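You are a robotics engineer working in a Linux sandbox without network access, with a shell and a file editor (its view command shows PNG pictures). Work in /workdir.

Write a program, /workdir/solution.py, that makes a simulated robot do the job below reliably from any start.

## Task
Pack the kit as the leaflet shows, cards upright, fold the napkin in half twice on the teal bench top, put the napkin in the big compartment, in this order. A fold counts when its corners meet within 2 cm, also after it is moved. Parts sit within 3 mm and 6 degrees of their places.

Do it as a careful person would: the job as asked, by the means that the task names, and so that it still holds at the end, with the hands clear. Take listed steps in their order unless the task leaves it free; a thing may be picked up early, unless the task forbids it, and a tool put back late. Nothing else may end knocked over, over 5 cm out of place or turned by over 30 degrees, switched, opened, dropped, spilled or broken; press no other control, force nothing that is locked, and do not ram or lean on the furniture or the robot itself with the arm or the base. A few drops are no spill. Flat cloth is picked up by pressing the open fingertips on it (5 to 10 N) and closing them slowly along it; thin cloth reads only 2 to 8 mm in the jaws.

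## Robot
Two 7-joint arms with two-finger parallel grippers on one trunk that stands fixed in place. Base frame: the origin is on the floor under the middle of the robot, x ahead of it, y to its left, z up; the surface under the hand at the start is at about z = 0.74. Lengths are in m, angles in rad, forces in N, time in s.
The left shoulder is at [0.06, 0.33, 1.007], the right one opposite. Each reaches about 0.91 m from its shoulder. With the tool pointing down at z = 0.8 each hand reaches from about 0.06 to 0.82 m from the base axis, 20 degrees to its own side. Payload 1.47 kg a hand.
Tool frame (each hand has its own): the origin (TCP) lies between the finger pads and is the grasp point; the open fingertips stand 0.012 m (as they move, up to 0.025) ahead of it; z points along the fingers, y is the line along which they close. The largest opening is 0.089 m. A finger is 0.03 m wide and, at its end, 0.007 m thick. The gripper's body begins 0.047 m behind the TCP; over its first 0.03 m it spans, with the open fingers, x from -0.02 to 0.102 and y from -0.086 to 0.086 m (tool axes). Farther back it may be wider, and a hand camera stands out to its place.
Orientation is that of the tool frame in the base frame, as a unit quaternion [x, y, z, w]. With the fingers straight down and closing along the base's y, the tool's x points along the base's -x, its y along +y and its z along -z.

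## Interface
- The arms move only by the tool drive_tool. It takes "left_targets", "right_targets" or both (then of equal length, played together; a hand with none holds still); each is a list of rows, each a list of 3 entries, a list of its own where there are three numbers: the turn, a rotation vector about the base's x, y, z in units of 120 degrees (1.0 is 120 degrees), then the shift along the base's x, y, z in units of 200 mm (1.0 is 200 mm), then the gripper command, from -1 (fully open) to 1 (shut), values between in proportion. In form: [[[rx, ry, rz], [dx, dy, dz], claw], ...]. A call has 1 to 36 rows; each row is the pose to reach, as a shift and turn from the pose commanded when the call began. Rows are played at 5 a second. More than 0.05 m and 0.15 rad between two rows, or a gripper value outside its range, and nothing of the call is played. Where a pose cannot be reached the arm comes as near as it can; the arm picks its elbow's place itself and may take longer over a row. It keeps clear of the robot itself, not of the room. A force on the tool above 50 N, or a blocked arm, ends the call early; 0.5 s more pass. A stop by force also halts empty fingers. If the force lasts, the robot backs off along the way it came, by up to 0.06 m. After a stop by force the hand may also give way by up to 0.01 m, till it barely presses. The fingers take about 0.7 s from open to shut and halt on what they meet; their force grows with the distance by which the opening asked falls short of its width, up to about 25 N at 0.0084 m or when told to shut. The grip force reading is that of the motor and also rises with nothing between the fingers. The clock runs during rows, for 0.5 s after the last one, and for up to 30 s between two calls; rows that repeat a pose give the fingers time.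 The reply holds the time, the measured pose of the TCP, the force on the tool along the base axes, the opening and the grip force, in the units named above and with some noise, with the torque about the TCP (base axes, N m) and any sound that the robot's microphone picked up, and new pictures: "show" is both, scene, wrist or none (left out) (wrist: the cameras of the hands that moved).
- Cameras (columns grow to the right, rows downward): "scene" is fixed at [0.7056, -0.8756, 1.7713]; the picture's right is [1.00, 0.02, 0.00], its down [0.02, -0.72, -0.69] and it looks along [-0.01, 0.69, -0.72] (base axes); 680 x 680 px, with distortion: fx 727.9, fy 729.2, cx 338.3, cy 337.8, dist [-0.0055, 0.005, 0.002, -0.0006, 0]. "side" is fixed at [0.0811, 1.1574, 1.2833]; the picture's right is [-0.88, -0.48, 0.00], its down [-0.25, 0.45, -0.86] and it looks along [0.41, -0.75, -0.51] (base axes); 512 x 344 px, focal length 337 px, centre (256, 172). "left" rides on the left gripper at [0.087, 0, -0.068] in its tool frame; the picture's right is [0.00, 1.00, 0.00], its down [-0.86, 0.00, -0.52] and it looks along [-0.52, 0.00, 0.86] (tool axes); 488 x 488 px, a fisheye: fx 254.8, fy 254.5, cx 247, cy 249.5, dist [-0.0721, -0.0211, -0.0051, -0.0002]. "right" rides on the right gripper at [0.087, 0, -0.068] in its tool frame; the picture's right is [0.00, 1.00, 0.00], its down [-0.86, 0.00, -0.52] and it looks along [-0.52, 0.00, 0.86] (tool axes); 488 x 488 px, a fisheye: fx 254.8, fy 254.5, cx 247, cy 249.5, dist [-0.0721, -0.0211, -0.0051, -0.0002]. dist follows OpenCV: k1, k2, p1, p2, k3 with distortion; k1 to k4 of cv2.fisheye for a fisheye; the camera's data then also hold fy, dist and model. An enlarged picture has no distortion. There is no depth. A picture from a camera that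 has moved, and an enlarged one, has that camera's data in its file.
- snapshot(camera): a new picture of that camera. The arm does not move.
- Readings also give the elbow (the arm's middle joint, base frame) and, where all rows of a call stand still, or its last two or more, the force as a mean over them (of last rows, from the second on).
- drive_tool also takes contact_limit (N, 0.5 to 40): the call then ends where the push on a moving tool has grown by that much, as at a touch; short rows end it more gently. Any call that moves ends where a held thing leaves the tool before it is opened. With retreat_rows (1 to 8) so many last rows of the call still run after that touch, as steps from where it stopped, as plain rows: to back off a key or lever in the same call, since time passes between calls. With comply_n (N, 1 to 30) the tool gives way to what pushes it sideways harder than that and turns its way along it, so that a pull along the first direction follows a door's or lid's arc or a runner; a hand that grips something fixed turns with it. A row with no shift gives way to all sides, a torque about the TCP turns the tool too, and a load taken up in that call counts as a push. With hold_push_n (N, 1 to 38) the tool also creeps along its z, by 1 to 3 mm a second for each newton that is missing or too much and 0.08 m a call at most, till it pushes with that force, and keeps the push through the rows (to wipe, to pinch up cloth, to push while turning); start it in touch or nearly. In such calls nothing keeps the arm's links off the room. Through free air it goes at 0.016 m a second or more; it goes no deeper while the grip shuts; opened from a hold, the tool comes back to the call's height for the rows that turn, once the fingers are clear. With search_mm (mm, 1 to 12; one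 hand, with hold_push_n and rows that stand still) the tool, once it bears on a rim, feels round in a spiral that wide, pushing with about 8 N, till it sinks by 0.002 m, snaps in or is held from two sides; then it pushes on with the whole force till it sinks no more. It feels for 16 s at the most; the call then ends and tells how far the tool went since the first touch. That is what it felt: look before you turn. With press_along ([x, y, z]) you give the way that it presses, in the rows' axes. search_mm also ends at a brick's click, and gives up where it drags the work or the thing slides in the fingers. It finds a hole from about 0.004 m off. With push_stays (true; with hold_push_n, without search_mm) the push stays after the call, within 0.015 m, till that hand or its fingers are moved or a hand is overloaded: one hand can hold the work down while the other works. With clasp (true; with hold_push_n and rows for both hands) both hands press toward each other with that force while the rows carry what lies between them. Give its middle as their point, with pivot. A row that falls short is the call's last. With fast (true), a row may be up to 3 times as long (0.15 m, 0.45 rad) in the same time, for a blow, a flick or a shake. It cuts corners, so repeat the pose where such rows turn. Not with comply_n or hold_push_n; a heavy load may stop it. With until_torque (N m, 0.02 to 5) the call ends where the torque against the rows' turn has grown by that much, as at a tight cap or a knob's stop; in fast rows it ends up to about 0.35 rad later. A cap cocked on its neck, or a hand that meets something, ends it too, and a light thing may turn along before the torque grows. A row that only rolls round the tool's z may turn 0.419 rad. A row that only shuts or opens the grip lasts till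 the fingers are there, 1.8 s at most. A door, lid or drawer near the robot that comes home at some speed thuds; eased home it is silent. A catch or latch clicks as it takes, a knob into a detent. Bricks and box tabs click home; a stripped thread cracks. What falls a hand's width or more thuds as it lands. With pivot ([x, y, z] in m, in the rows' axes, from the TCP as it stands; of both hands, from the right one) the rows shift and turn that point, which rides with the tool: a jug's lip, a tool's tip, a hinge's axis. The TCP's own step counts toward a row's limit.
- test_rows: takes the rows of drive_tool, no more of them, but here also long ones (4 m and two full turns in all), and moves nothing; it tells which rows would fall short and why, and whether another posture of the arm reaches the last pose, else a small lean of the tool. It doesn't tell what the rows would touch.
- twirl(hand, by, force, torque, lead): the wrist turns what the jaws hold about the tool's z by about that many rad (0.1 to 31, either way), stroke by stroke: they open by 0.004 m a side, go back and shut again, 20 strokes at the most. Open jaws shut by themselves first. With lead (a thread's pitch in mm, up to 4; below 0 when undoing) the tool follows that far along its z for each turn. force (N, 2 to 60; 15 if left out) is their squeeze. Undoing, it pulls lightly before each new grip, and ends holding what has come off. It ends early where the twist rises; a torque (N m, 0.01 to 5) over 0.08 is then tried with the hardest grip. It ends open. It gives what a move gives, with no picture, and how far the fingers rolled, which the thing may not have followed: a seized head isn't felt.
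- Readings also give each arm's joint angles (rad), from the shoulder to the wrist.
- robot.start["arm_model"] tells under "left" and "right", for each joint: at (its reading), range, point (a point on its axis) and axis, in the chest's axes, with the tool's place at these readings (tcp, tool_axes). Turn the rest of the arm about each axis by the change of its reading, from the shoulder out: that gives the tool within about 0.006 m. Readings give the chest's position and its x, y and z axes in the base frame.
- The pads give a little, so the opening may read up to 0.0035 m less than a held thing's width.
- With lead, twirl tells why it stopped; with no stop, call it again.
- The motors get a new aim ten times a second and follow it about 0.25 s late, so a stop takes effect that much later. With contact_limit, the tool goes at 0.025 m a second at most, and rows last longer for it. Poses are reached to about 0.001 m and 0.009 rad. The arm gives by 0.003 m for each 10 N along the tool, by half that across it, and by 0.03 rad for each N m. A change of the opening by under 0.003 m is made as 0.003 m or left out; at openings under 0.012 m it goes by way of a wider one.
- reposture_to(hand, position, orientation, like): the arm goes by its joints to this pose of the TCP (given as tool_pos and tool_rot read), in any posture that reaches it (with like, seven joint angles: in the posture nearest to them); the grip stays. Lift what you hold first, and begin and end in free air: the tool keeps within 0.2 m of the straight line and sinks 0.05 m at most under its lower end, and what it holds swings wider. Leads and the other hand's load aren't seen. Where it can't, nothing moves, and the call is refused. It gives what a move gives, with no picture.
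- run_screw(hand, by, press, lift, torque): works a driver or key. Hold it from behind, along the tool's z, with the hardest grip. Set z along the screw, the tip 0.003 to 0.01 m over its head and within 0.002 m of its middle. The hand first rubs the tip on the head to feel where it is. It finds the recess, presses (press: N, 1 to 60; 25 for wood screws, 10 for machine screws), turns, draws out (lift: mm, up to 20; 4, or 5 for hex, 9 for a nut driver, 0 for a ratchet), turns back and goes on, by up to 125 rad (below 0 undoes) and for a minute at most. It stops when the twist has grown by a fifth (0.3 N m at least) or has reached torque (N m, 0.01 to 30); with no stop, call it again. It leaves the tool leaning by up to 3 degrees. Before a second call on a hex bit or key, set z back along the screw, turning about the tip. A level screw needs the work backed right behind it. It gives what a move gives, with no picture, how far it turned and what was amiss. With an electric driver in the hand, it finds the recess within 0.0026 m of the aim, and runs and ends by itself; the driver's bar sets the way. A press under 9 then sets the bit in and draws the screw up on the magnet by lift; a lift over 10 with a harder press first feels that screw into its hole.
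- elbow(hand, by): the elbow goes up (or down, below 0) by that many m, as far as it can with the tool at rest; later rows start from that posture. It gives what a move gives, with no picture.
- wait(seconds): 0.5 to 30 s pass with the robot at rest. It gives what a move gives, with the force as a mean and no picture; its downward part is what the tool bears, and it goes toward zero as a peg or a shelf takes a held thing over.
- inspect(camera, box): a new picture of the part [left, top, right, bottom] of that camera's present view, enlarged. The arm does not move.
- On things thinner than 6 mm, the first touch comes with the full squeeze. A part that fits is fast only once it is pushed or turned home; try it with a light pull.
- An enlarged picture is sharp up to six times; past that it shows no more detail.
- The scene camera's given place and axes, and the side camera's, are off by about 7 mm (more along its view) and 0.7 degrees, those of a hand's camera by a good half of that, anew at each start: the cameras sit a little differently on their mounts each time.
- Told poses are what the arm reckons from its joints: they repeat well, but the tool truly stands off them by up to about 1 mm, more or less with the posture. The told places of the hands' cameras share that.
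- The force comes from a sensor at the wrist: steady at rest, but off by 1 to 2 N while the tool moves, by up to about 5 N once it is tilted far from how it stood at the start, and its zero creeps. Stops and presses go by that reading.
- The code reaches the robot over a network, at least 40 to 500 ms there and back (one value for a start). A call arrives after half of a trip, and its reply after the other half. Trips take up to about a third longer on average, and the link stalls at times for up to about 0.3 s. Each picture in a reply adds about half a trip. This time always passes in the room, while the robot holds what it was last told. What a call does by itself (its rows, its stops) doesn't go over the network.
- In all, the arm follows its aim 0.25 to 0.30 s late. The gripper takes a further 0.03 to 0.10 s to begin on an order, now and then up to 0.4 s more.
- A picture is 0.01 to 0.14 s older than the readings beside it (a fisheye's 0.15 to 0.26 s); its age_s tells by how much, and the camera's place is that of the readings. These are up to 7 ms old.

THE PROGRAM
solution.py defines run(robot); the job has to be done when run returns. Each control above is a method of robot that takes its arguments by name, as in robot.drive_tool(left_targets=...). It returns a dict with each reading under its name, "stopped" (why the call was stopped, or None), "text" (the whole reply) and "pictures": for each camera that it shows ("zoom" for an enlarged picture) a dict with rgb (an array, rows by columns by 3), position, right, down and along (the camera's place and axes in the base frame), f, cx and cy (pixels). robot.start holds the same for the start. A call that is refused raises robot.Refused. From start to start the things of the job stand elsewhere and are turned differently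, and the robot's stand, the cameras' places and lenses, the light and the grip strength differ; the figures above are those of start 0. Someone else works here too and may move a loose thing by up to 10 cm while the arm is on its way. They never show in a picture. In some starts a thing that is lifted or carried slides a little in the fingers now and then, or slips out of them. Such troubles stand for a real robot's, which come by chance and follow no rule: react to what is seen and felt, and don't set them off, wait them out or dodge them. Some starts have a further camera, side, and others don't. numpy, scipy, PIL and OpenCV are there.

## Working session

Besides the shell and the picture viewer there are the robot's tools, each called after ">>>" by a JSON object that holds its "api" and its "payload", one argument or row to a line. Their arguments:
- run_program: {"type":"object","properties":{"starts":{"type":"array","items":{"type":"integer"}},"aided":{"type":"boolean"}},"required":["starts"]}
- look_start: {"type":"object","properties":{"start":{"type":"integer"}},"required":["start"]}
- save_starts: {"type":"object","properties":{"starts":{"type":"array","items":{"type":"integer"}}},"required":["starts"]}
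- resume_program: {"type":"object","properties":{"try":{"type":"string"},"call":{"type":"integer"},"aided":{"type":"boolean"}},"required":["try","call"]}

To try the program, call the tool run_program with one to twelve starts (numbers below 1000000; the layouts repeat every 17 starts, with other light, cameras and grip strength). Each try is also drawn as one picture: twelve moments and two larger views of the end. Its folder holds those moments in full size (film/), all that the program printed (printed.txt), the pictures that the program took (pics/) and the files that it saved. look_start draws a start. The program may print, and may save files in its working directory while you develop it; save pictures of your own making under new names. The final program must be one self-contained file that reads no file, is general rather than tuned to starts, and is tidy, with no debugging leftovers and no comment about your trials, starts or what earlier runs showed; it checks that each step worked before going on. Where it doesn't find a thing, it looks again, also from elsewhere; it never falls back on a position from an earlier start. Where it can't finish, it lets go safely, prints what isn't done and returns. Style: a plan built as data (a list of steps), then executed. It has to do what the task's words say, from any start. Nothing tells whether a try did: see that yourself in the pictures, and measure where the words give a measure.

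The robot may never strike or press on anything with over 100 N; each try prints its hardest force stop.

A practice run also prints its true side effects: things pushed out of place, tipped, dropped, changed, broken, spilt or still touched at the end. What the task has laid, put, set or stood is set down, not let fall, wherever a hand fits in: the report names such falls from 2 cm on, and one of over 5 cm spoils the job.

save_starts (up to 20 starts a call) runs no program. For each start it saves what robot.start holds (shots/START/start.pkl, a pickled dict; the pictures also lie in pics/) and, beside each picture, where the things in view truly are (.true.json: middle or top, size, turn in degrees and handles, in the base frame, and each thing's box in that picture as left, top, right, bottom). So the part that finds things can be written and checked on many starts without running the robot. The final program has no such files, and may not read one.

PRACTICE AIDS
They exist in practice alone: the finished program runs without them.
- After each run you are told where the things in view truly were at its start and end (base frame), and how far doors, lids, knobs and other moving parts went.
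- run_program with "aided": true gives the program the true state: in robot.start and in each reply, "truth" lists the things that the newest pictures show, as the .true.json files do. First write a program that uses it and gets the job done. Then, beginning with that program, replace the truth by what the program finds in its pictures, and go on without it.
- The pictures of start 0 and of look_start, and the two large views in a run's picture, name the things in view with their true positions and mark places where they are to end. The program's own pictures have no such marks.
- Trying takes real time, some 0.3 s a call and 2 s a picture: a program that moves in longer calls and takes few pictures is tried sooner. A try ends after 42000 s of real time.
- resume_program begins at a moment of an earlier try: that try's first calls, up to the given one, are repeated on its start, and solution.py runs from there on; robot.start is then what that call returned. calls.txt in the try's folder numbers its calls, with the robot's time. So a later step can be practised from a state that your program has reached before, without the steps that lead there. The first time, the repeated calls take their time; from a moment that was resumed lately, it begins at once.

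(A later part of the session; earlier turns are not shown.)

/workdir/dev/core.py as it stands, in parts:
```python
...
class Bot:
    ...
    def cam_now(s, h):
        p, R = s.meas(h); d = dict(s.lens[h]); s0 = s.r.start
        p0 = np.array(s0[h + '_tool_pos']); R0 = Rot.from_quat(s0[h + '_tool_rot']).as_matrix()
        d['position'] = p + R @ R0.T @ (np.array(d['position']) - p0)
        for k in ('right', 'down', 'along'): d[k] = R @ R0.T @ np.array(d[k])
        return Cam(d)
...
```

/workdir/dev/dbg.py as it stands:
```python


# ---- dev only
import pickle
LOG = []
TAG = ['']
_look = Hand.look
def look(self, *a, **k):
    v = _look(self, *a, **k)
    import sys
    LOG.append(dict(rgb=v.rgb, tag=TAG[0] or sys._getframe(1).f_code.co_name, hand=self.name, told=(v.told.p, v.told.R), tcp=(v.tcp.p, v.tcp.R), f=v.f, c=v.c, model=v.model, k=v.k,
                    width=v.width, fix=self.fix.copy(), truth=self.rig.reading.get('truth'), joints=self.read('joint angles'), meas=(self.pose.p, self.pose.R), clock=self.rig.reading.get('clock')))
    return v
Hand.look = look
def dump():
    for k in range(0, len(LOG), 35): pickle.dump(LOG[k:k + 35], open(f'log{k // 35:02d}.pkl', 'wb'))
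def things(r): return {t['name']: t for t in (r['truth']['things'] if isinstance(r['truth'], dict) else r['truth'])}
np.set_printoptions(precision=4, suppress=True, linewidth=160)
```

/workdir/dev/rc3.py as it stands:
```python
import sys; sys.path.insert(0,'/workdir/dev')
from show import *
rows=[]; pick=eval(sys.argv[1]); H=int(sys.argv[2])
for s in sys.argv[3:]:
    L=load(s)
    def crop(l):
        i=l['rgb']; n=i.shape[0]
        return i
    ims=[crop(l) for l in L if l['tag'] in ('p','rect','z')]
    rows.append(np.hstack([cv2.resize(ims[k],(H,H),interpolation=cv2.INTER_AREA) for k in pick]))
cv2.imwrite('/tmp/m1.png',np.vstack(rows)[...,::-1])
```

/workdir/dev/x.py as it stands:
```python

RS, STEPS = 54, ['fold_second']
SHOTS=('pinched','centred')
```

>>> {"api": "run_program", "payload": {
  "starts": [50,55,59,60,65],
  "aided": true
}}

```text
start 50: the program ran to its end; ended at 500 s after 210 calls; force stops 0; side effects: none; picture: runs/080_start50/film.png
truly, at the start (base frame, m): gift box middle [0.621, -0.134, 0.758], turned -94.0 degrees; dill seed jar middle [0.443, -0.386, 0.773], turned 58.0 degrees; mustard seed jar middle [0.481, -0.544, 0.773], turned 55.0 degrees; chilli flake jar middle [0.851, -0.415, 0.773], turned 173.0 degrees; peppercorn jar middle [0.49, -0.447, 0.773], turned 52.0 degrees; garlic bulb middle [0.681, -0.391, 0.766], turned 88.0 degrees; salt pot middle [0.313, -0.372, 0.769], turned 44.0 degrees; vinegar bottle middle [0.824, -0.316, 0.793], turned -100.0 degrees; wooden tamper middle [0.642, -0.473, 0.785], turned 61.0 degrees; box divider middle [0.528, -0.31, 0.767], turned 1.0 degrees; gift card middle [0.698, -0.305, 0.773], turned 1.0 degrees; kit price ticket middle [0.743, -0.399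, 0.769], turned -82.0 degrees; napkin middle [0.617, 0.219, 0.742], its own corners [[0.451, 0.359, 0.741], [0.478, 0.054, 0.741], [0.784, 0.075, 0.741], [0.756, 0.389, 0.741]], 93% lying open; teal bench top top [0.613, -0.01, 0.74], turned -90.0 degrees; big compartment top [0.565, -0.13, 0.746], turned -94.0 degrees; cup tread middle [0.488, -0.91, 0.746], turned -90.0 degrees
truly, at the end (base frame, m): gift box middle [0.621, -0.134, 0.758], turned -94.0 degrees; dill seed jar middle [0.443, -0.386, 0.773], turned 58.0 degrees; mustard seed jar middle [0.481, -0.544, 0.773], turned 55.0 degrees; chilli flake jar middle [0.851, -0.415, 0.773], turned 173.0 degrees; peppercorn jar middle [0.49, -0.447, 0.773], turned 52.0 degrees; garlic bulb middle [0.681, -0.391, 0.766], turned 88.0 degrees; salt pot middle [0.313, -0.372, 0.769], turned 44.0 degrees; vinegar bottle middle [0.824, -0.316, 0.793], turned -100.0 degrees; wooden tamper middle [0.642, -0.473, 0.785], turned 61.0 degrees; box divider middle [0.528, -0.31, 0.767], turned 1.0 degrees; gift card middle [0.698, -0.305, 0.773], turned 1.0 degrees; kit price ticket middle [0.743, -0.399, 0.769], turned -82.0 degrees; napkin middle [0.553, -0.13, 0.758], its own corners [[0.533, -0.048, 0.757], [0.536, -0.05, 0.763], [0.535, -0.051, 0.762], [0.535, -0.05, 0.76]], 12% lying open; teal bench top top [0.613, -0.01, 0.74], turned -90.0 degrees; big compartment top [0.565, -0.13, 0.746], turned -94.0 degrees; cup tread middle [0.488, -0.91, 0.746], turned -90.0 degrees
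seen STRIP lower-top A [-6,-1] B [-8,-6] | seen SQUARE along [7,7,5] across [-6,-2,0] MAX 9 0.24 376 | seen SQUARE along [1,1,3] across [-1,0,2] MAX 7 0.12 488 | stowed SQUARE along [1,1,3] across [-1,0,2] MAX 7 0.12 488

start 55: the program ran to its end; ended at 274 s after 164 calls; force stops 0; side effects: none; picture: runs/080_start55/film.png
truly, at the start (base frame, m): gift box middle [0.631, -0.161, 0.758], turned -90.0 degrees; dill seed jar middle [0.597, -0.43, 0.773], turned 55.0 degrees; mustard seed jar middle [0.303, -0.295, 0.773], turned -2.0 degrees; chilli flake jar middle [0.916, -0.206, 0.773], turned -141.0 degrees; peppercorn jar middle [0.402, -0.322, 0.773], turned 72.0 degrees; garlic bulb middle [0.419, -0.427, 0.766], turned -168.0 degrees; salt pot middle [0.703, -0.442, 0.769], turned 52.0 degrees; vinegar bottle middle [0.656, -0.549, 0.793], turned -92.0 degrees; wooden tamper middle [0.495, -0.56, 0.785], turned 176.0 degrees; box divider middle [0.576, -0.321, 0.767], turned 1.0 degrees; gift card middle [0.746, -0.319, 0.773], turned 1.0 degrees; kit price ticket middle [0.822, -0.39, 0.769], turned -72.0 degrees; napkin middle [0.563, 0.199, 0.742], its own corners [[0.405, 0.349, 0.741], [0.414, 0.043, 0.741], [0.721, 0.045, 0.741], [0.712, 0.36, 0.741]], 92% lying open; teal bench top top [0.613, -0.01, 0.74], turned -90.0 degrees; big compartment top [0.575, -0.161, 0.746], turned -90.0 degrees; divider rack middle [0.631, -0.321, 0.748], turned 1.0 degrees
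truly, at the end (base frame, m): gift box middle [0.631, -0.161, 0.758], turned -90.0 degrees; dill seed jar middle [0.597, -0.43, 0.773], turned 55.0 degrees; mustard seed jar middle [0.303, -0.295, 0.773], turned -2.0 degrees; chilli flake jar middle [0.916, -0.206, 0.773], turned -141.0 degrees; peppercorn jar middle [0.402, -0.322, 0.773], turned 72.0 degrees; garlic bulb middle [0.419, -0.427, 0.766], turned -168.0 degrees; salt pot middle [0.703, -0.442, 0.769], turned 52.0 degrees; vinegar bottle middle [0.656, -0.549, 0.793], turned -92.0 degrees; wooden tamper middle [0.495, -0.56, 0.785], turned 176.0 degrees; box divider middle [0.576, -0.321, 0.767], turned 1.0 degrees; gift card middle [0.746, -0.319, 0.773], turned 1.0 degrees; kit price ticket middle [0.822, -0.39, 0.769], turned -72.0 degrees; napkin middle [0.453, 0.07, 0.744], its own corners [[0.392, 0.157, 0.741], [0.379, 0.142, 0.743], [0.372, 0.138, 0.742], [0.389, 0.154, 0.741]], 25% lying open; teal bench top top [0.613, -0.01, 0.74], turned -90.0 degrees; big compartment top [0.575, -0.161, 0.746], turned -90.0 degrees; cup tread middle [0.488, -0.91, 0.746], turned -90.0 degrees
TROUBLE fold the napkin again the napkin does not lie neatly folded
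seen STRIP lower-top A [-7,0] B [-8,-8] | seen SQUARE along [7,-10,-13] across [-4,12,15] MAX 28 0.25 263

start 59: the program ran to its end; ended at 331 s after 198 calls; force stops 0; side effects: none; picture: runs/080_start59/film.png
truly, at the start (base frame, m): gift box middle [0.64, -0.07, 0.758], turned -89.0 degrees; dill seed jar middle [0.586, -0.343, 0.773], turned -137.0 degrees; mustard seed jar middle [0.695, -0.336, 0.773], turned -77.0 degrees; chilli flake jar middle [0.517, -0.428, 0.773], turned 149.0 degrees; peppercorn jar middle [0.58, -0.509, 0.773], turned 19.0 degrees; garlic bulb middle [0.849, -0.426, 0.766], turned -35.0 degrees; salt pot middle [0.871, -0.324, 0.769], turned -84.0 degrees; vinegar bottle middle [0.4, -0.348, 0.793], turned -82.0 degrees; wooden tamper middle [0.448, -0.475, 0.785], turned 58.0 degrees; box divider middle [0.522, -0.263, 0.767], turned -5.0 degrees; gift card middle [0.691, -0.277, 0.773], turned -5.0 degrees; kit price ticket middle [0.741, -0.407, 0.769], turned -68.0 degrees; napkin middle [0.591, 0.266, 0.742], its own corners [[0.431, 0.414, 0.741], [0.444, 0.108, 0.741], [0.751, 0.115, 0.741], [0.738, 0.429, 0.741]], 93% lying open; teal bench top top [0.613, 0.04, 0.74], turned -90.0 degrees; big compartment top [0.584, -0.071, 0.746], turned -89.0 degrees; divider rack middle [0.577, -0.268, 0.748], turned -5.0 degrees
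truly, at the end (base frame, m): gift box middle [0.64, -0.07, 0.758], turned -89.0 degrees; dill seed jar middle [0.586, -0.343, 0.773], turned -137.0 degrees; mustard seed jar middle [0.695, -0.336, 0.773], turned -77.0 degrees; chilli flake jar middle [0.517, -0.428, 0.773], turned 149.0 degrees; peppercorn jar middle [0.58, -0.509, 0.773], turned 19.0 degrees; garlic bulb middle [0.849, -0.426, 0.766], turned -35.0 degrees; salt pot middle [0.871, -0.324, 0.769], turned -84.0 degrees; vinegar bottle middle [0.4, -0.348, 0.793], turned -82.0 degrees; wooden tamper middle [0.448, -0.475, 0.785], turned 58.0 degrees; box divider middle [0.522, -0.263, 0.767], turned -5.0 degrees; gift card middle [0.691, -0.277, 0.773], turned -5.0 degrees; kit price ticket middle [0.741, -0.407, 0.769], turned -68.0 degrees; napkin middle [0.598, -0.066, 0.751], its own corners [[0.535, 0.022, 0.747], [0.544, 0.013, 0.75], [0.533, 0.008, 0.752], [0.535, 0.02, 0.749]], 23% lying open; teal bench top top [0.613, 0.04, 0.74], turned -90.0 degrees; big compartment top [0.584, -0.071, 0.746], turned -89.0 degrees; cup tread middle [0.488, -0.86, 0.746], turned -90.0 degrees
seen STRIP lower-top A [-7,0] B [-9,-11] | seen SQUARE along [11,9,9] across [-10,3,5] MAX 16 0.25 262 | seen SQUARE along [10,10,10] across [-6,6,8] MAX 15 0.23 322 | stowed SQUARE along [11,9,9] across [-5,7,9] MAX 15 0.23 322

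start 60: the program ran to its end; ended at 379 s after 221 calls; force stops 0; side effects: none; picture: runs/080_start60/film.png
truly, at the start (base frame, m): gift box middle [0.628, -0.052, 0.758], turned -91.0 degrees; dill seed jar middle [0.62, -0.397, 0.773], turned 153.0 degrees; mustard seed jar middle [0.483, -0.329, 0.773], turned -65.0 degrees; chilli flake jar middle [0.695, -0.274, 0.773], turned 47.0 degrees; peppercorn jar middle [0.513, -0.44, 0.773], turned -20.0 degrees; garlic bulb middle [0.69, -0.454, 0.766], turned 136.0 degrees; salt pot middle [0.575, -0.311, 0.769], turned 104.0 degrees; vinegar bottle middle [0.815, -0.398, 0.793], turned 61.0 degrees; wooden tamper middle [0.672, -0.348, 0.785], turned 90.0 degrees; box divider middle [0.573, -0.215, 0.767], turned 0.0 degrees; gift card middle [0.743, -0.214, 0.773], turned 0.0 degrees; kit price ticket middle [0.861, -0.306, 0.769], turned -97.0 degrees; napkin middle [0.583, 0.301, 0.742], its own corners [[0.415, 0.439, 0.741], [0.446, 0.134, 0.741], [0.752, 0.159, 0.741], [0.72, 0.473, 0.741]], 92% lying open; teal bench top top [0.613, 0.09, 0.74], turned -90.0 degrees; big compartment top [0.572, -0.052, 0.746], turned -91.0 degrees; divider rack middle [0.628, -0.215, 0.748], turned 0.0 degrees
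truly, at the end (base frame, m): gift box middle [0.628, -0.052, 0.758], turned -91.0 degrees; dill seed jar middle [0.62, -0.397, 0.773], turned 153.0 degrees; mustard seed jar middle [0.483, -0.329, 0.773], turned -65.0 degrees; chilli flake jar middle [0.695, -0.274, 0.773], turned 47.0 degrees; peppercorn jar middle [0.513, -0.44, 0.773], turned -20.0 degrees; garlic bulb middle [0.69, -0.454, 0.766], turned 136.0 degrees; salt pot middle [0.575, -0.311, 0.769], turned 104.0 degrees; vinegar bottle middle [0.815, -0.398, 0.793], turned 61.0 degrees; wooden tamper middle [0.672, -0.348, 0.785], turned 90.0 degrees; box divider middle [0.573, -0.215, 0.767], turned 0.0 degrees; gift card middle [0.743, -0.214, 0.773], turned 0.0 degrees; kit price ticket middle [0.861, -0.306, 0.769], turned -97.0 degrees; napkin middle [0.579, -0.048, 0.753], its own corners [[0.524, 0.027, 0.747], [0.525, 0.029, 0.75], [0.514, 0.026, 0.748], [0.514, 0.029, 0.747]], 22% lying open; teal bench top top [0.613, 0.09, 0.74], turned -90.0 degrees; big compartment top [0.572, -0.052, 0.746], turned -91.0 degrees; cup tread middle [0.488, -0.81, 0.746], turned -90.0 degrees
seen STRIP lower-top A [-6,0] B [-7,-5] | seen SQUARE along [12,9,7] across [-6,3,6] MAX 14 0.26 296 | seen SQUARE along [11,11,1] across [-4,-1,-2] MAX 12 0.22 370 | stowed SQUARE along [11,11,1] across [-3,0,-2] MAX 12 0.22 370

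start 65: the program ran to its end; ended at 385 s after 208 calls; force stops 0; side effects: none; picture: runs/080_start65/film.png
truly, at the start (base frame, m): gift box middle [0.596, -0.058, 0.758], turned -92.0 degrees; dill seed jar middle [0.568, -0.393, 0.773], turned 87.0 degrees; mustard seed jar middle [0.349, -0.262, 0.773], turned 153.0 degrees; chilli flake jar middle [0.718, -0.356, 0.773], turned -125.0 degrees; peppercorn jar middle [0.459, -0.272, 0.773], turned 100.0 degrees; garlic bulb middle [0.634, -0.376, 0.766], turned -5.0 degrees; salt pot middle [0.63, -0.299, 0.769], turned -148.0 degrees; vinegar bottle middle [0.804, -0.395, 0.793], turned -172.0 degrees; wooden tamper middle [0.383, -0.347, 0.785], turned -41.0 degrees; box divider middle [0.573, -0.215, 0.767], turned 0.0 degrees; gift card middle [0.743, -0.214, 0.773], turned 0.0 degrees; kit price ticket middle [0.859, -0.208, 0.769], turned -95.0 degrees; napkin middle [0.635, 0.311, 0.742], its own corners [[0.459, 0.44, 0.741], [0.507, 0.137, 0.741], [0.812, 0.179, 0.741], [0.762, 0.49, 0.741]], 93% lying open; teal bench top top [0.613, 0.09, 0.74], turned -90.0 degrees; big compartment top [0.54, -0.056, 0.746], turned -92.0 degrees; divider rack middle [0.628, -0.215, 0.748], turned 0.0 degrees
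truly, at the end (base frame, m): gift box middle [0.596, -0.058, 0.758], turned -92.0 degrees; dill seed jar middle [0.568, -0.393, 0.773], turned 87.0 degrees; mustard seed jar middle [0.349, -0.262, 0.773], turned 153.0 degrees; chilli flake jar middle [0.718, -0.356, 0.773], turned -125.0 degrees; peppercorn jar middle [0.459, -0.272, 0.773], turned 100.0 degrees; garlic bulb middle [0.634, -0.376, 0.766], turned -5.0 degrees; salt pot middle [0.63, -0.299, 0.769], turned -148.0 degrees; vinegar bottle middle [0.804, -0.395, 0.793], turned -172.0 degrees; wooden tamper middle [0.383, -0.347, 0.785], turned -41.0 degrees; box divider middle [0.573, -0.215, 0.767], turned 0.0 degrees; gift card middle [0.743, -0.214, 0.773], turned 0.0 degrees; kit price ticket middle [0.859, -0.208, 0.769], turned -95.0 degrees; napkin middle [0.547, -0.054, 0.751], its own corners [[0.489, 0.033, 0.747], [0.497, 0.029, 0.75], [0.485, 0.023, 0.75], [0.486, 0.031, 0.749]], 24% lying open; teal bench top top [0.613, 0.09, 0.74], turned -90.0 degrees; big compartment top [0.54, -0.056, 0.746], turned -92.0 degrees; cup tread middle [0.488, -0.81, 0.746], turned -90.0 degrees
seen STRIP lower-top A [-5,-1] B [-7,-6] | seen SQUARE along [13,11,10] across [-11,1,4] MAX 17 0.25 302 | seen SQUARE along [11,11,8] across [-7,1,3] MAX 13 0.24 374 | stowed SQUARE along [12,11,8] across [-6,2,4] MAX 13 0.24 374
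```

```bash
cd /workdir; for s in 50 55 59; do echo "--- $s"; sed -n '/fold the napkin once/,$p' runs/080_start$s/said.txt | grep -v "lies 0 0\|UNWIND\|centred" | cut -c5-120 | sed "s/stroke None//; s/'left', //; s/'right', //; s/ //g" | tr '\n' ' '; echo; done; python3 dev/rc3.py "[-7,-6,-5,-4,-3,-1]" 216 080_start50 080_start59 080_start60 080_start65
```

```text
--- 50
==foldthenapkinonce89 [(0.0031,3.0,7.7),(0.0019,27.0,6.8)]123.20 pinch[(0.0019,27.2),(0.0019,27.0)] taut0.282.17 hangSTRIPlower-topA[-5,4]B[-6,1] laidSTRIPlower-topA[-6,-1]B[-7,-5] seenSTRIPlower-topA[-6,-1]B[-8,-6] excess[5.7,1.6,-2.1,-0.9] ==foldthenapkinagain163 [(0.0787,4.3,11.3),(0.0156,0.1,11.1)]254.60 [(0.0845,3.9,9.5)]316.90 ends[121.5,119.5] ends[118.5,122.5] centre[-3.0,-2.0] ends[124.5,117.0] ends[117.0,123.5] centre[-0.3,-0.8] [(0.0151,0.3,9.9),(0.0156,1.1,11.0)]330.60 ends[113.0,103.0] ends[102.0,108.5] centre[1.0,-0.8] [(0.0077,8.5,8.7),(0.0077,7.5,11.8)]344.20 ends[94.5,87.5] ends[85.0,90.5] final[-0.5,-1.3] pinchedSQUAREalong[8,-175,-177]across[-4,-4,-3]MAX1850.30346 hangSQUAREalong[14,13,12]across[-9,-5,-2]MAX200.06351 laidSQUAREalong[7,7,4]across[-7,-3,-1]MAX100.19355 seenSQUAREalong[7,7,5]across[-6,-2,0]MAX90.24376 excess[-10.9,-18.1,8.9,0.0] ==putthenapkininthebigcompartment376 [(0.0048,27.0,13.4),(0.0091,26.7,11.7)]407.60 pinch[(0.0048,26.8),(0.0091,26.8)] [(0.0876,3.1,6.3),(0.0876,2.7,6.9)]415.40 [(0.0108,24.8,11.5),(0.0101,26.9,13.1)]422.70 pinch[(0.0108,24.3),(0.0101,26.2)] [(0.0881,2.4,7.0),(0.0876,3.1,6.6)]430.60 [(0.0103,26.4,12.8),(0.0053,26.6,12.8)]437.20 pinch[(0.0103,25.9),(0.0048,26.4)] [(0.0881,3.3,6.7),(0.0881,4.2,7.9)]445.00 [(0.0048,26.3,11.8),(0.0055,17.7,12.5)]451.70 pinch[(0.0048,26.6),(0.0055,18.8)] pinchedSQUAREalong[0,-2,-4]across[-1,2,5]MAX80.12453 legSQUAREalong[-1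,-4,-5]across[-1,1,3]MAX60.08461 legSQUAREalong[-3,-5,-7]across[-1,1,3]MAX100.08462 legSQUAREalong[0,-2,-3]across[-2,0,3]MAX70.07464 [(0.0823,3.5,6.6),(0.0828,2.9,6.8)]469.70 spreadSQUAREalong[-1,-2,-3]across[-3,-1,2]MAX60.09470 seenSQUAREalong[1,1,3]across[-1,0,2]MAX70.12488 stowedSQUAREalong[1,1,3]across[-1,0,2]MAX70.12488 sides[61.8,73.1,166.7,157.2] ==takethehandsaway488 
--- 55
==foldthenapkinonce80 [(0.0019,27.8,8.5),(0.0019,28.0,7.4)]108.60 pinch[(0.0019,27.6),(0.0019,27.9)] taut0.282.66 hangSTRIPlower-topA[-6,3]B[-7,1] laidSTRIPlower-topA[-7,0]B[-8,-8] seenSTRIPlower-topA[-7,0]B[-8,-8] excess[5.3,2.5,-1.7,0.2] ==foldthenapkinagain144 [(0.0166,0.5,12.6),(0.0141,0.2,11.3)]202.50 ends[118.5,124.5] ends[117.0,124.0] centre[-7.0,-0.5] ends[126.5,116.5] ends[116.5,124.5] centre[1.0,-0.0] [(0.016,3.1,10.4),(0.016,1.9,11.3)]214.00 ends[112.0,109.0] ends[106.5,112.5] centre[-2.5,-1.0] ends[114.5,107.0] ends[105.5,113.5] centre[-0.3,-0.0] [(0.0112,28.1,15.1),(0.0077,5.5,11.2)]229.40 ends[97.5,96.5] ends[92.0,93.5] final[-3.5,-3.3] pinchedSQUAREalong[11,-183,-183]across[-5,7,9]MAX1950.31231 hangSQUAREalong[11,-2,-2]across[-6,13,14]MAX350.09236 laidSQUAREalong[7,-9,-12]across[-4,13,16]MAX280.21239 seenSQUAREalong[7,-10,-13]across[-4,12,15]MAX280.25263 excess[-16.7,-28.4,4.2,16.7] TROUBLEthenapkindoesnotlieneatlyfolded 
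--- 59
==foldthenapkinonce82 [(0.0019,27.9,7.0),(0.0019,27.9,7.9)]109.80 pinch[(0.0019,27.9),(0.0019,27.8)] taut0.282.45 hangSTRIPlower-topA[-5,4]B[-6,1] laidSTRIPlower-topA[-6,-1]B[-9,-11] seenSTRIPlower-topA[-7,0]B[-9,-11] excess[7.1,-0.9,-0.3,-1.2] ==foldthenapkinagain146 [(0.0161,0.2,11.6),(0.0163,0.8,10.2)]199.40 ends[124.0,121.0] ends[117.5,125.5] centre[-2.5,-0.0] ends[127.0,118.0] ends[117.5,126.0] centre[0.5,0.2] [(0.0163,1.0,15.1),(0.0161,0.8,10.6)]211.70 ends[112.0,104.5] ends[104.5,109.5] centre[-0.3,-1.5] ends[112.5,104.0] ends[102.5,112.5] centre[0.2,1.0] [(0.0043,28.2,8.7),(0.0101,27.9,11.6)]227.80 ends[96.0,86.0] ends[85.0,104.5] final[1.0,5.7] pinchedSQUAREalong[8,-169,-170]across[-6,8,10]MAX1780.30229 hangSQUAREalong[20,18,18]across[-13,1,2]MAX250.08234 laidSQUAREalong[13,11,10]across[-9,4,6]MAX160.21238 seenSQUAREalong[11,9,9]across[-10,3,5]MAX160.25262 excess[-12.5,-14.5,6.7,-2.8] ==putthenapkininthebigcompartment262 [(0.0055,20.8,11.6),(0.0077,16.4,12.1)]288.00 pinch[(0.0055,20.3),(0.0072,16.0)] pinchedSQUAREalong[12,9,9]across[-6,7,9]MAX150.13289 legSQUAREalong[12,8,7]across[-6,6,7]MAX140.09297 legSQUAREalong[11,8,7]across[-7,4,6]MAX140.12298 legSQUAREalong[13,11,11]across[-6,7,8]MAX150.12300 [(0.0821,2.7,6.0),(0.0828,2.0,6.2)]304.80 spreadSQUAREalong[11,10,10]across[-5,7,8]MAX140.23305 seenSQUAREalong[10,10,10]across[-6,6,8]MAX150.23322 stowedSQUAREalong[11,9,9]across[-5,7,9]MAX150.23322 sides[136.2,137.3,153.7,157.3] ==takethehandsaway322 
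```

View /tmp/m1.png

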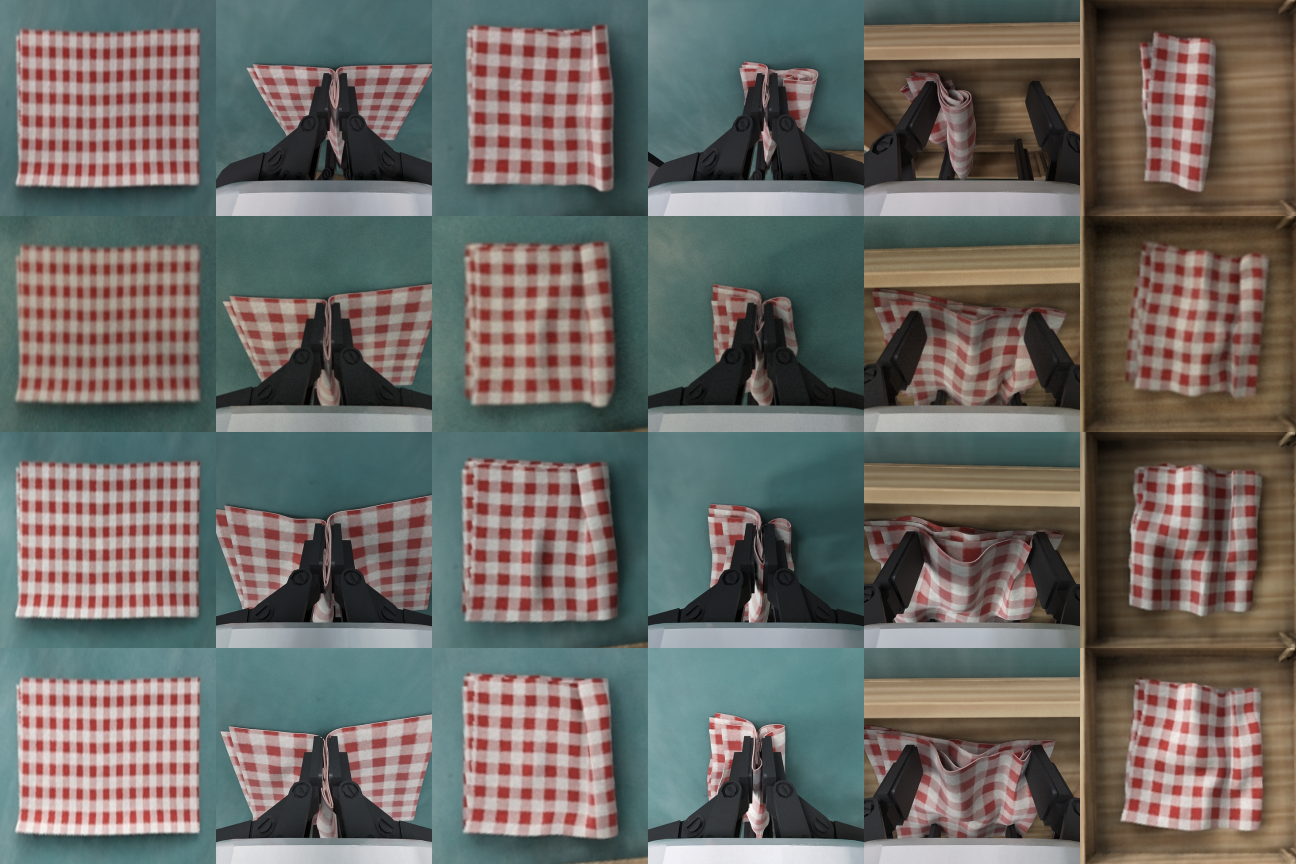

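```bash
cd /workdir && wc -l dev/p[0-9]_*.py && cat b.sh r.sh && ls dev && ls | head -50
```

```text
# notes (dev only)
Leaflet (start 0): 1 box; 2 divider; 3 garlic(back row,+y end)+salt(2nd); 4 vinegar(3rd)+tamper(4th, -y end);
5 dill green(front,+y end)+mustard yellow; 6 chilli red + peppercorn black(-y end); 7 gift card (+y slot) + ticket (-y slot), slots on the box's near (-x) outer wall.
Box frame (u fwd, v left, origin truth centre, mm; fit with dev/fitgeo.py): apparent rim edges uf=180 un=-165.6 hw=117.75 wall=7.5 zr=36; holes top z=22.4, back row u=144.23 r=21,21,19,17.5; front row u=88.33 r=16; pitch 53 (v=79.5,26.5,..)
slots z=17.3 u=-172.94; card slot v 81.7..-9.9 (w 4), ticket slot v -33..-82.5 (w 5). floor z=6. table z=0.74. Hand cam errors up to 9mm/7mrad; edge fit gives ~0.2mm.
Tool att(yaw,tilt): camera on the outward side (joint7~0). Wrist flips posture when joint6 passes 0 with lateral moves. After "fell short" commanded pose = reached pose.
Divider guides: posts u 47-52, 59-64 (gap centre 55.5), v 104.5..110. Fingers: tip z=+23 shut/22 at 45mm/12 open; 6.1 thick for z>0, 12 thick behind; pads z -15..21; x +-15.
Design: hand-eye calib = box edges (4-5 views) + finger outline; look at box from pre-insert pose; ticket gripped by its edges with tilt (far), relay via big compartment when one grasp can't serve both ends.
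Code: dev/p0_base.py (Pose, View, Linkage), dev/p1_hand.py (Hand, Rig), dev/dbg.py (logs every look to log.pkl), ./b.sh dev/eN.py builds solution.py. dev/show.py RUN "idx" cols size -> /tmp/m1.png.
Each start in a run_program reply costs ~1.2k tokens: print little. Survey data set (aided): runs/006_start0..8 (tags first, cal, fing, jars, napkin, leaflet)
Leaflet identical in layouts 0-8 (checked); check 9-16 some time.
dev/p2_edges.py (fit/trace/Chart/tones), dev/p3_kit.py (colours, box model, find_box, solve_mount) work; dev/lib.py = offline helpers (mkview, truth, draw); dev/fix006.pkl = fixes for runs/006.
calibration recipe in dev/e_calib.py (calib()). Arm has dead band ~0.5mm for tiny moves; reached within ~0.5-1mm. run 007: pre/grip/held/side pictures of 5 shapes (idx 14+4j+i).
NAPKIN (315x307, cloth sim costs ~5 s real per sim s): pinch = both tips ON cloth, w 20-30mm, hold_push 7N (width 0 = missed, .002 one layer, .0076 two). Pinching hems folds a tab back (bad).
Best: two hands pinch ON the crease line at edge middles (closing across crease), lift 175, lay down by dragging -> corners 4-7mm. One hand on the 157mm strip droops -> need two hands. dev/nap.py helpers, e4.py.
Hands back to back (cameras pointing away) can be 0.107 apart at tilt 0 (0.10 at 4 deg). joint ranges +-175 (j6 -95..178, j4 -3..181).
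Napkin plan: left-hand drag if right can't reach; fold 1 (side-edge middles, rotate crease to ~20 deg, lay toward -y); fold 2 two hands back to back, lay toward +x; release; re-pinch by crease; lay into bay toward +x.
dev/p7_napkin.py (Cloth, find_cloth) good; dev/p8_fold.py (drag + fold 1 work, run 015). Build: ./b.sh dev/cal.py dev/e6.py. Pinch must close ALONG a free edge. Fold 2 pinch (w40, 7.5N) took only the top layer (width .0026).
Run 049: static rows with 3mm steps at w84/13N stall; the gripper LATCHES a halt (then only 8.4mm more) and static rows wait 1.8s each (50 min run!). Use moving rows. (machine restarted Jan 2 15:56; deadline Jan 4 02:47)
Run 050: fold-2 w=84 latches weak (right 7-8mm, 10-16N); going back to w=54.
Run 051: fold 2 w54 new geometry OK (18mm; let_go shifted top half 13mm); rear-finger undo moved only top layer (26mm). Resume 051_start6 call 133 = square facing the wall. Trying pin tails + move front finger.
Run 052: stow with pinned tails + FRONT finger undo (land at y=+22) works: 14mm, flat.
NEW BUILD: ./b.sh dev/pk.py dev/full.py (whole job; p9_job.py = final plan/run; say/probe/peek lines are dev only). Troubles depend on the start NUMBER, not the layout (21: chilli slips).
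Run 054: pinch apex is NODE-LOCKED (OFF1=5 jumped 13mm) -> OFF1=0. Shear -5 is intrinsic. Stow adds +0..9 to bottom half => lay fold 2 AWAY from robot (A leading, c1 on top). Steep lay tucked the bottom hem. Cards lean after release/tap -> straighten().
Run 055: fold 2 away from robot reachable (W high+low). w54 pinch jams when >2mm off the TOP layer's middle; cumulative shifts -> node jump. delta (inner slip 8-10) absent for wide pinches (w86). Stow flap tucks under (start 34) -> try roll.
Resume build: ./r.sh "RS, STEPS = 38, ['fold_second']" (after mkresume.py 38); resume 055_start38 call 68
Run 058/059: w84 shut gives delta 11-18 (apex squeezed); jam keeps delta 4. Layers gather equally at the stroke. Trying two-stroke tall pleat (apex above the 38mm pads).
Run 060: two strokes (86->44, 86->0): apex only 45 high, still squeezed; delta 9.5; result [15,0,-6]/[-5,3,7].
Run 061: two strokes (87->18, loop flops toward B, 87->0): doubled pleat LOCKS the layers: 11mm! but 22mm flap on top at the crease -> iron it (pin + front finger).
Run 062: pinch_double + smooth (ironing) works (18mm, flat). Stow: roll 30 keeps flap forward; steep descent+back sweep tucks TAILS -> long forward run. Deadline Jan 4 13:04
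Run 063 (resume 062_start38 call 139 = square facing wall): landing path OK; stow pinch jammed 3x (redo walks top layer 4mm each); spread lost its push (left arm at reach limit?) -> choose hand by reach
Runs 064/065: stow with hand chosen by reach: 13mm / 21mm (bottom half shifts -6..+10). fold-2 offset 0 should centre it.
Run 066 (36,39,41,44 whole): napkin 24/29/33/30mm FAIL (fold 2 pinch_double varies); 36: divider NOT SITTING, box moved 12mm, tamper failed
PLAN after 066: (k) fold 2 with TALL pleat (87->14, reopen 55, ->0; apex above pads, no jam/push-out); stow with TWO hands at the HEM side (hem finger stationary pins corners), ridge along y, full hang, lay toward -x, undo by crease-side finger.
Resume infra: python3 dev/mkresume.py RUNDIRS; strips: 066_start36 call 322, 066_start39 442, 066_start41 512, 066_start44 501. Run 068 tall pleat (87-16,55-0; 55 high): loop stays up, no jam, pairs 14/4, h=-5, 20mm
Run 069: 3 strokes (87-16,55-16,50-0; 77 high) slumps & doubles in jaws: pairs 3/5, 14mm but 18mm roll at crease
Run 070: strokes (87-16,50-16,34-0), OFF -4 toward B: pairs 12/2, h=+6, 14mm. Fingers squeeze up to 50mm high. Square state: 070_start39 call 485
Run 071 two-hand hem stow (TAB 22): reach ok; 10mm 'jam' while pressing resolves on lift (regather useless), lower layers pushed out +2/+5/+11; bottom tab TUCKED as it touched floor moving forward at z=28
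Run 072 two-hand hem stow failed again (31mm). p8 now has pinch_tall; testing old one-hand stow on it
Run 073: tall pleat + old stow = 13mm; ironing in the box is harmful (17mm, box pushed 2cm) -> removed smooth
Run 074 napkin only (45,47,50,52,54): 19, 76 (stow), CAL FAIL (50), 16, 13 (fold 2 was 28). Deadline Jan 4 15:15
find_box multi-start fixed cal of 50. Next: stow B (two hands, crease side, low carry), vision-corrected last stroke in fold 2. logs now split log00.pkl..; dev/rc3.py '[idx]' size runs.. = montage
Resume 074: strips 45:98 47:98 52:112 54:117; squares 45:138 47:138 52:152 54:157
Run 076 stow B: pinch adds nothing, touch-down good; backward sweep buckles bottom tails (-18) -> keep moving forward
Run 077: STOW B WORKS (forward-only landing; offsets kept within 2mm even after 2 jam retries). Next: centre() by sight before strokes 2,3
Run 079: centring by sight works (54: 12mm). stroke retries when stalled.
Run 080 napkin only (50,55,59,60,65): 7mm but 12% open (stow), fold2 28mm, 15, 12, 13; fold 1 B across now -5..-11 (?)
  222 dev/p0_base.py
  206 dev/p1_hand.py
  191 dev/p2_edges.py
  107 dev/p3_kit.py
  162 dev/p4_parts.py
   86 dev/p5_plan.py
  318 dev/p6_pack.py
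   81 dev/p7_napkin.py
  259 dev/p8_fold.py
   41 dev/p9_job.py
 1673 total
#!/bin/bash
# dev build: parts + debug hooks + experiment files
cd /workdir; cat dev/p[0-9]_*.py dev/dbg.py "$@" > solution.py; python3 -m py_compile solution.py
#!/bin/bash
# resume build: parameters as arguments (python lines)
cd /workdir; printf '%s\n' "" "$@" > dev/x.py; ./b.sh dev/pk.py dev/full.py dev/res.py dev/nx.py dev/ex1.py dev/x.py
base.py
cal.py
core.py
dbg.py
e1.py
e2.py
e3.py
e4.py
e5.py
e6.py
e7.py
e8.py
e9.py
e_calib.py
ex1.py
fast.py
fitgeo.py
fix006.pkl
full.py
k1.py
k2.py
k3.py
lib.py
mkresume.py
nap.py
nap_only.py
nx.py
old_ex1.py
old_fold.py
old_fold2.py
old_fold3.py
old_fold4.py
old_fold5.py
old_stripe.py
p0_base.py
p1_hand.py
p2_edges.py
p3_kit.py
p4_parts.py
p5_plan.py
p6_pack.py
p7_napkin.py
p8_fold.py
p9_job.py
pk.py
plan_t.py
rc.py
rc2.py
rc3.py
rect.py
res.py
show.py
x.py
__pycache__
b.sh
dev
pics
r.sh
runs
shots
solution.py
start0
tools_montage.py
```

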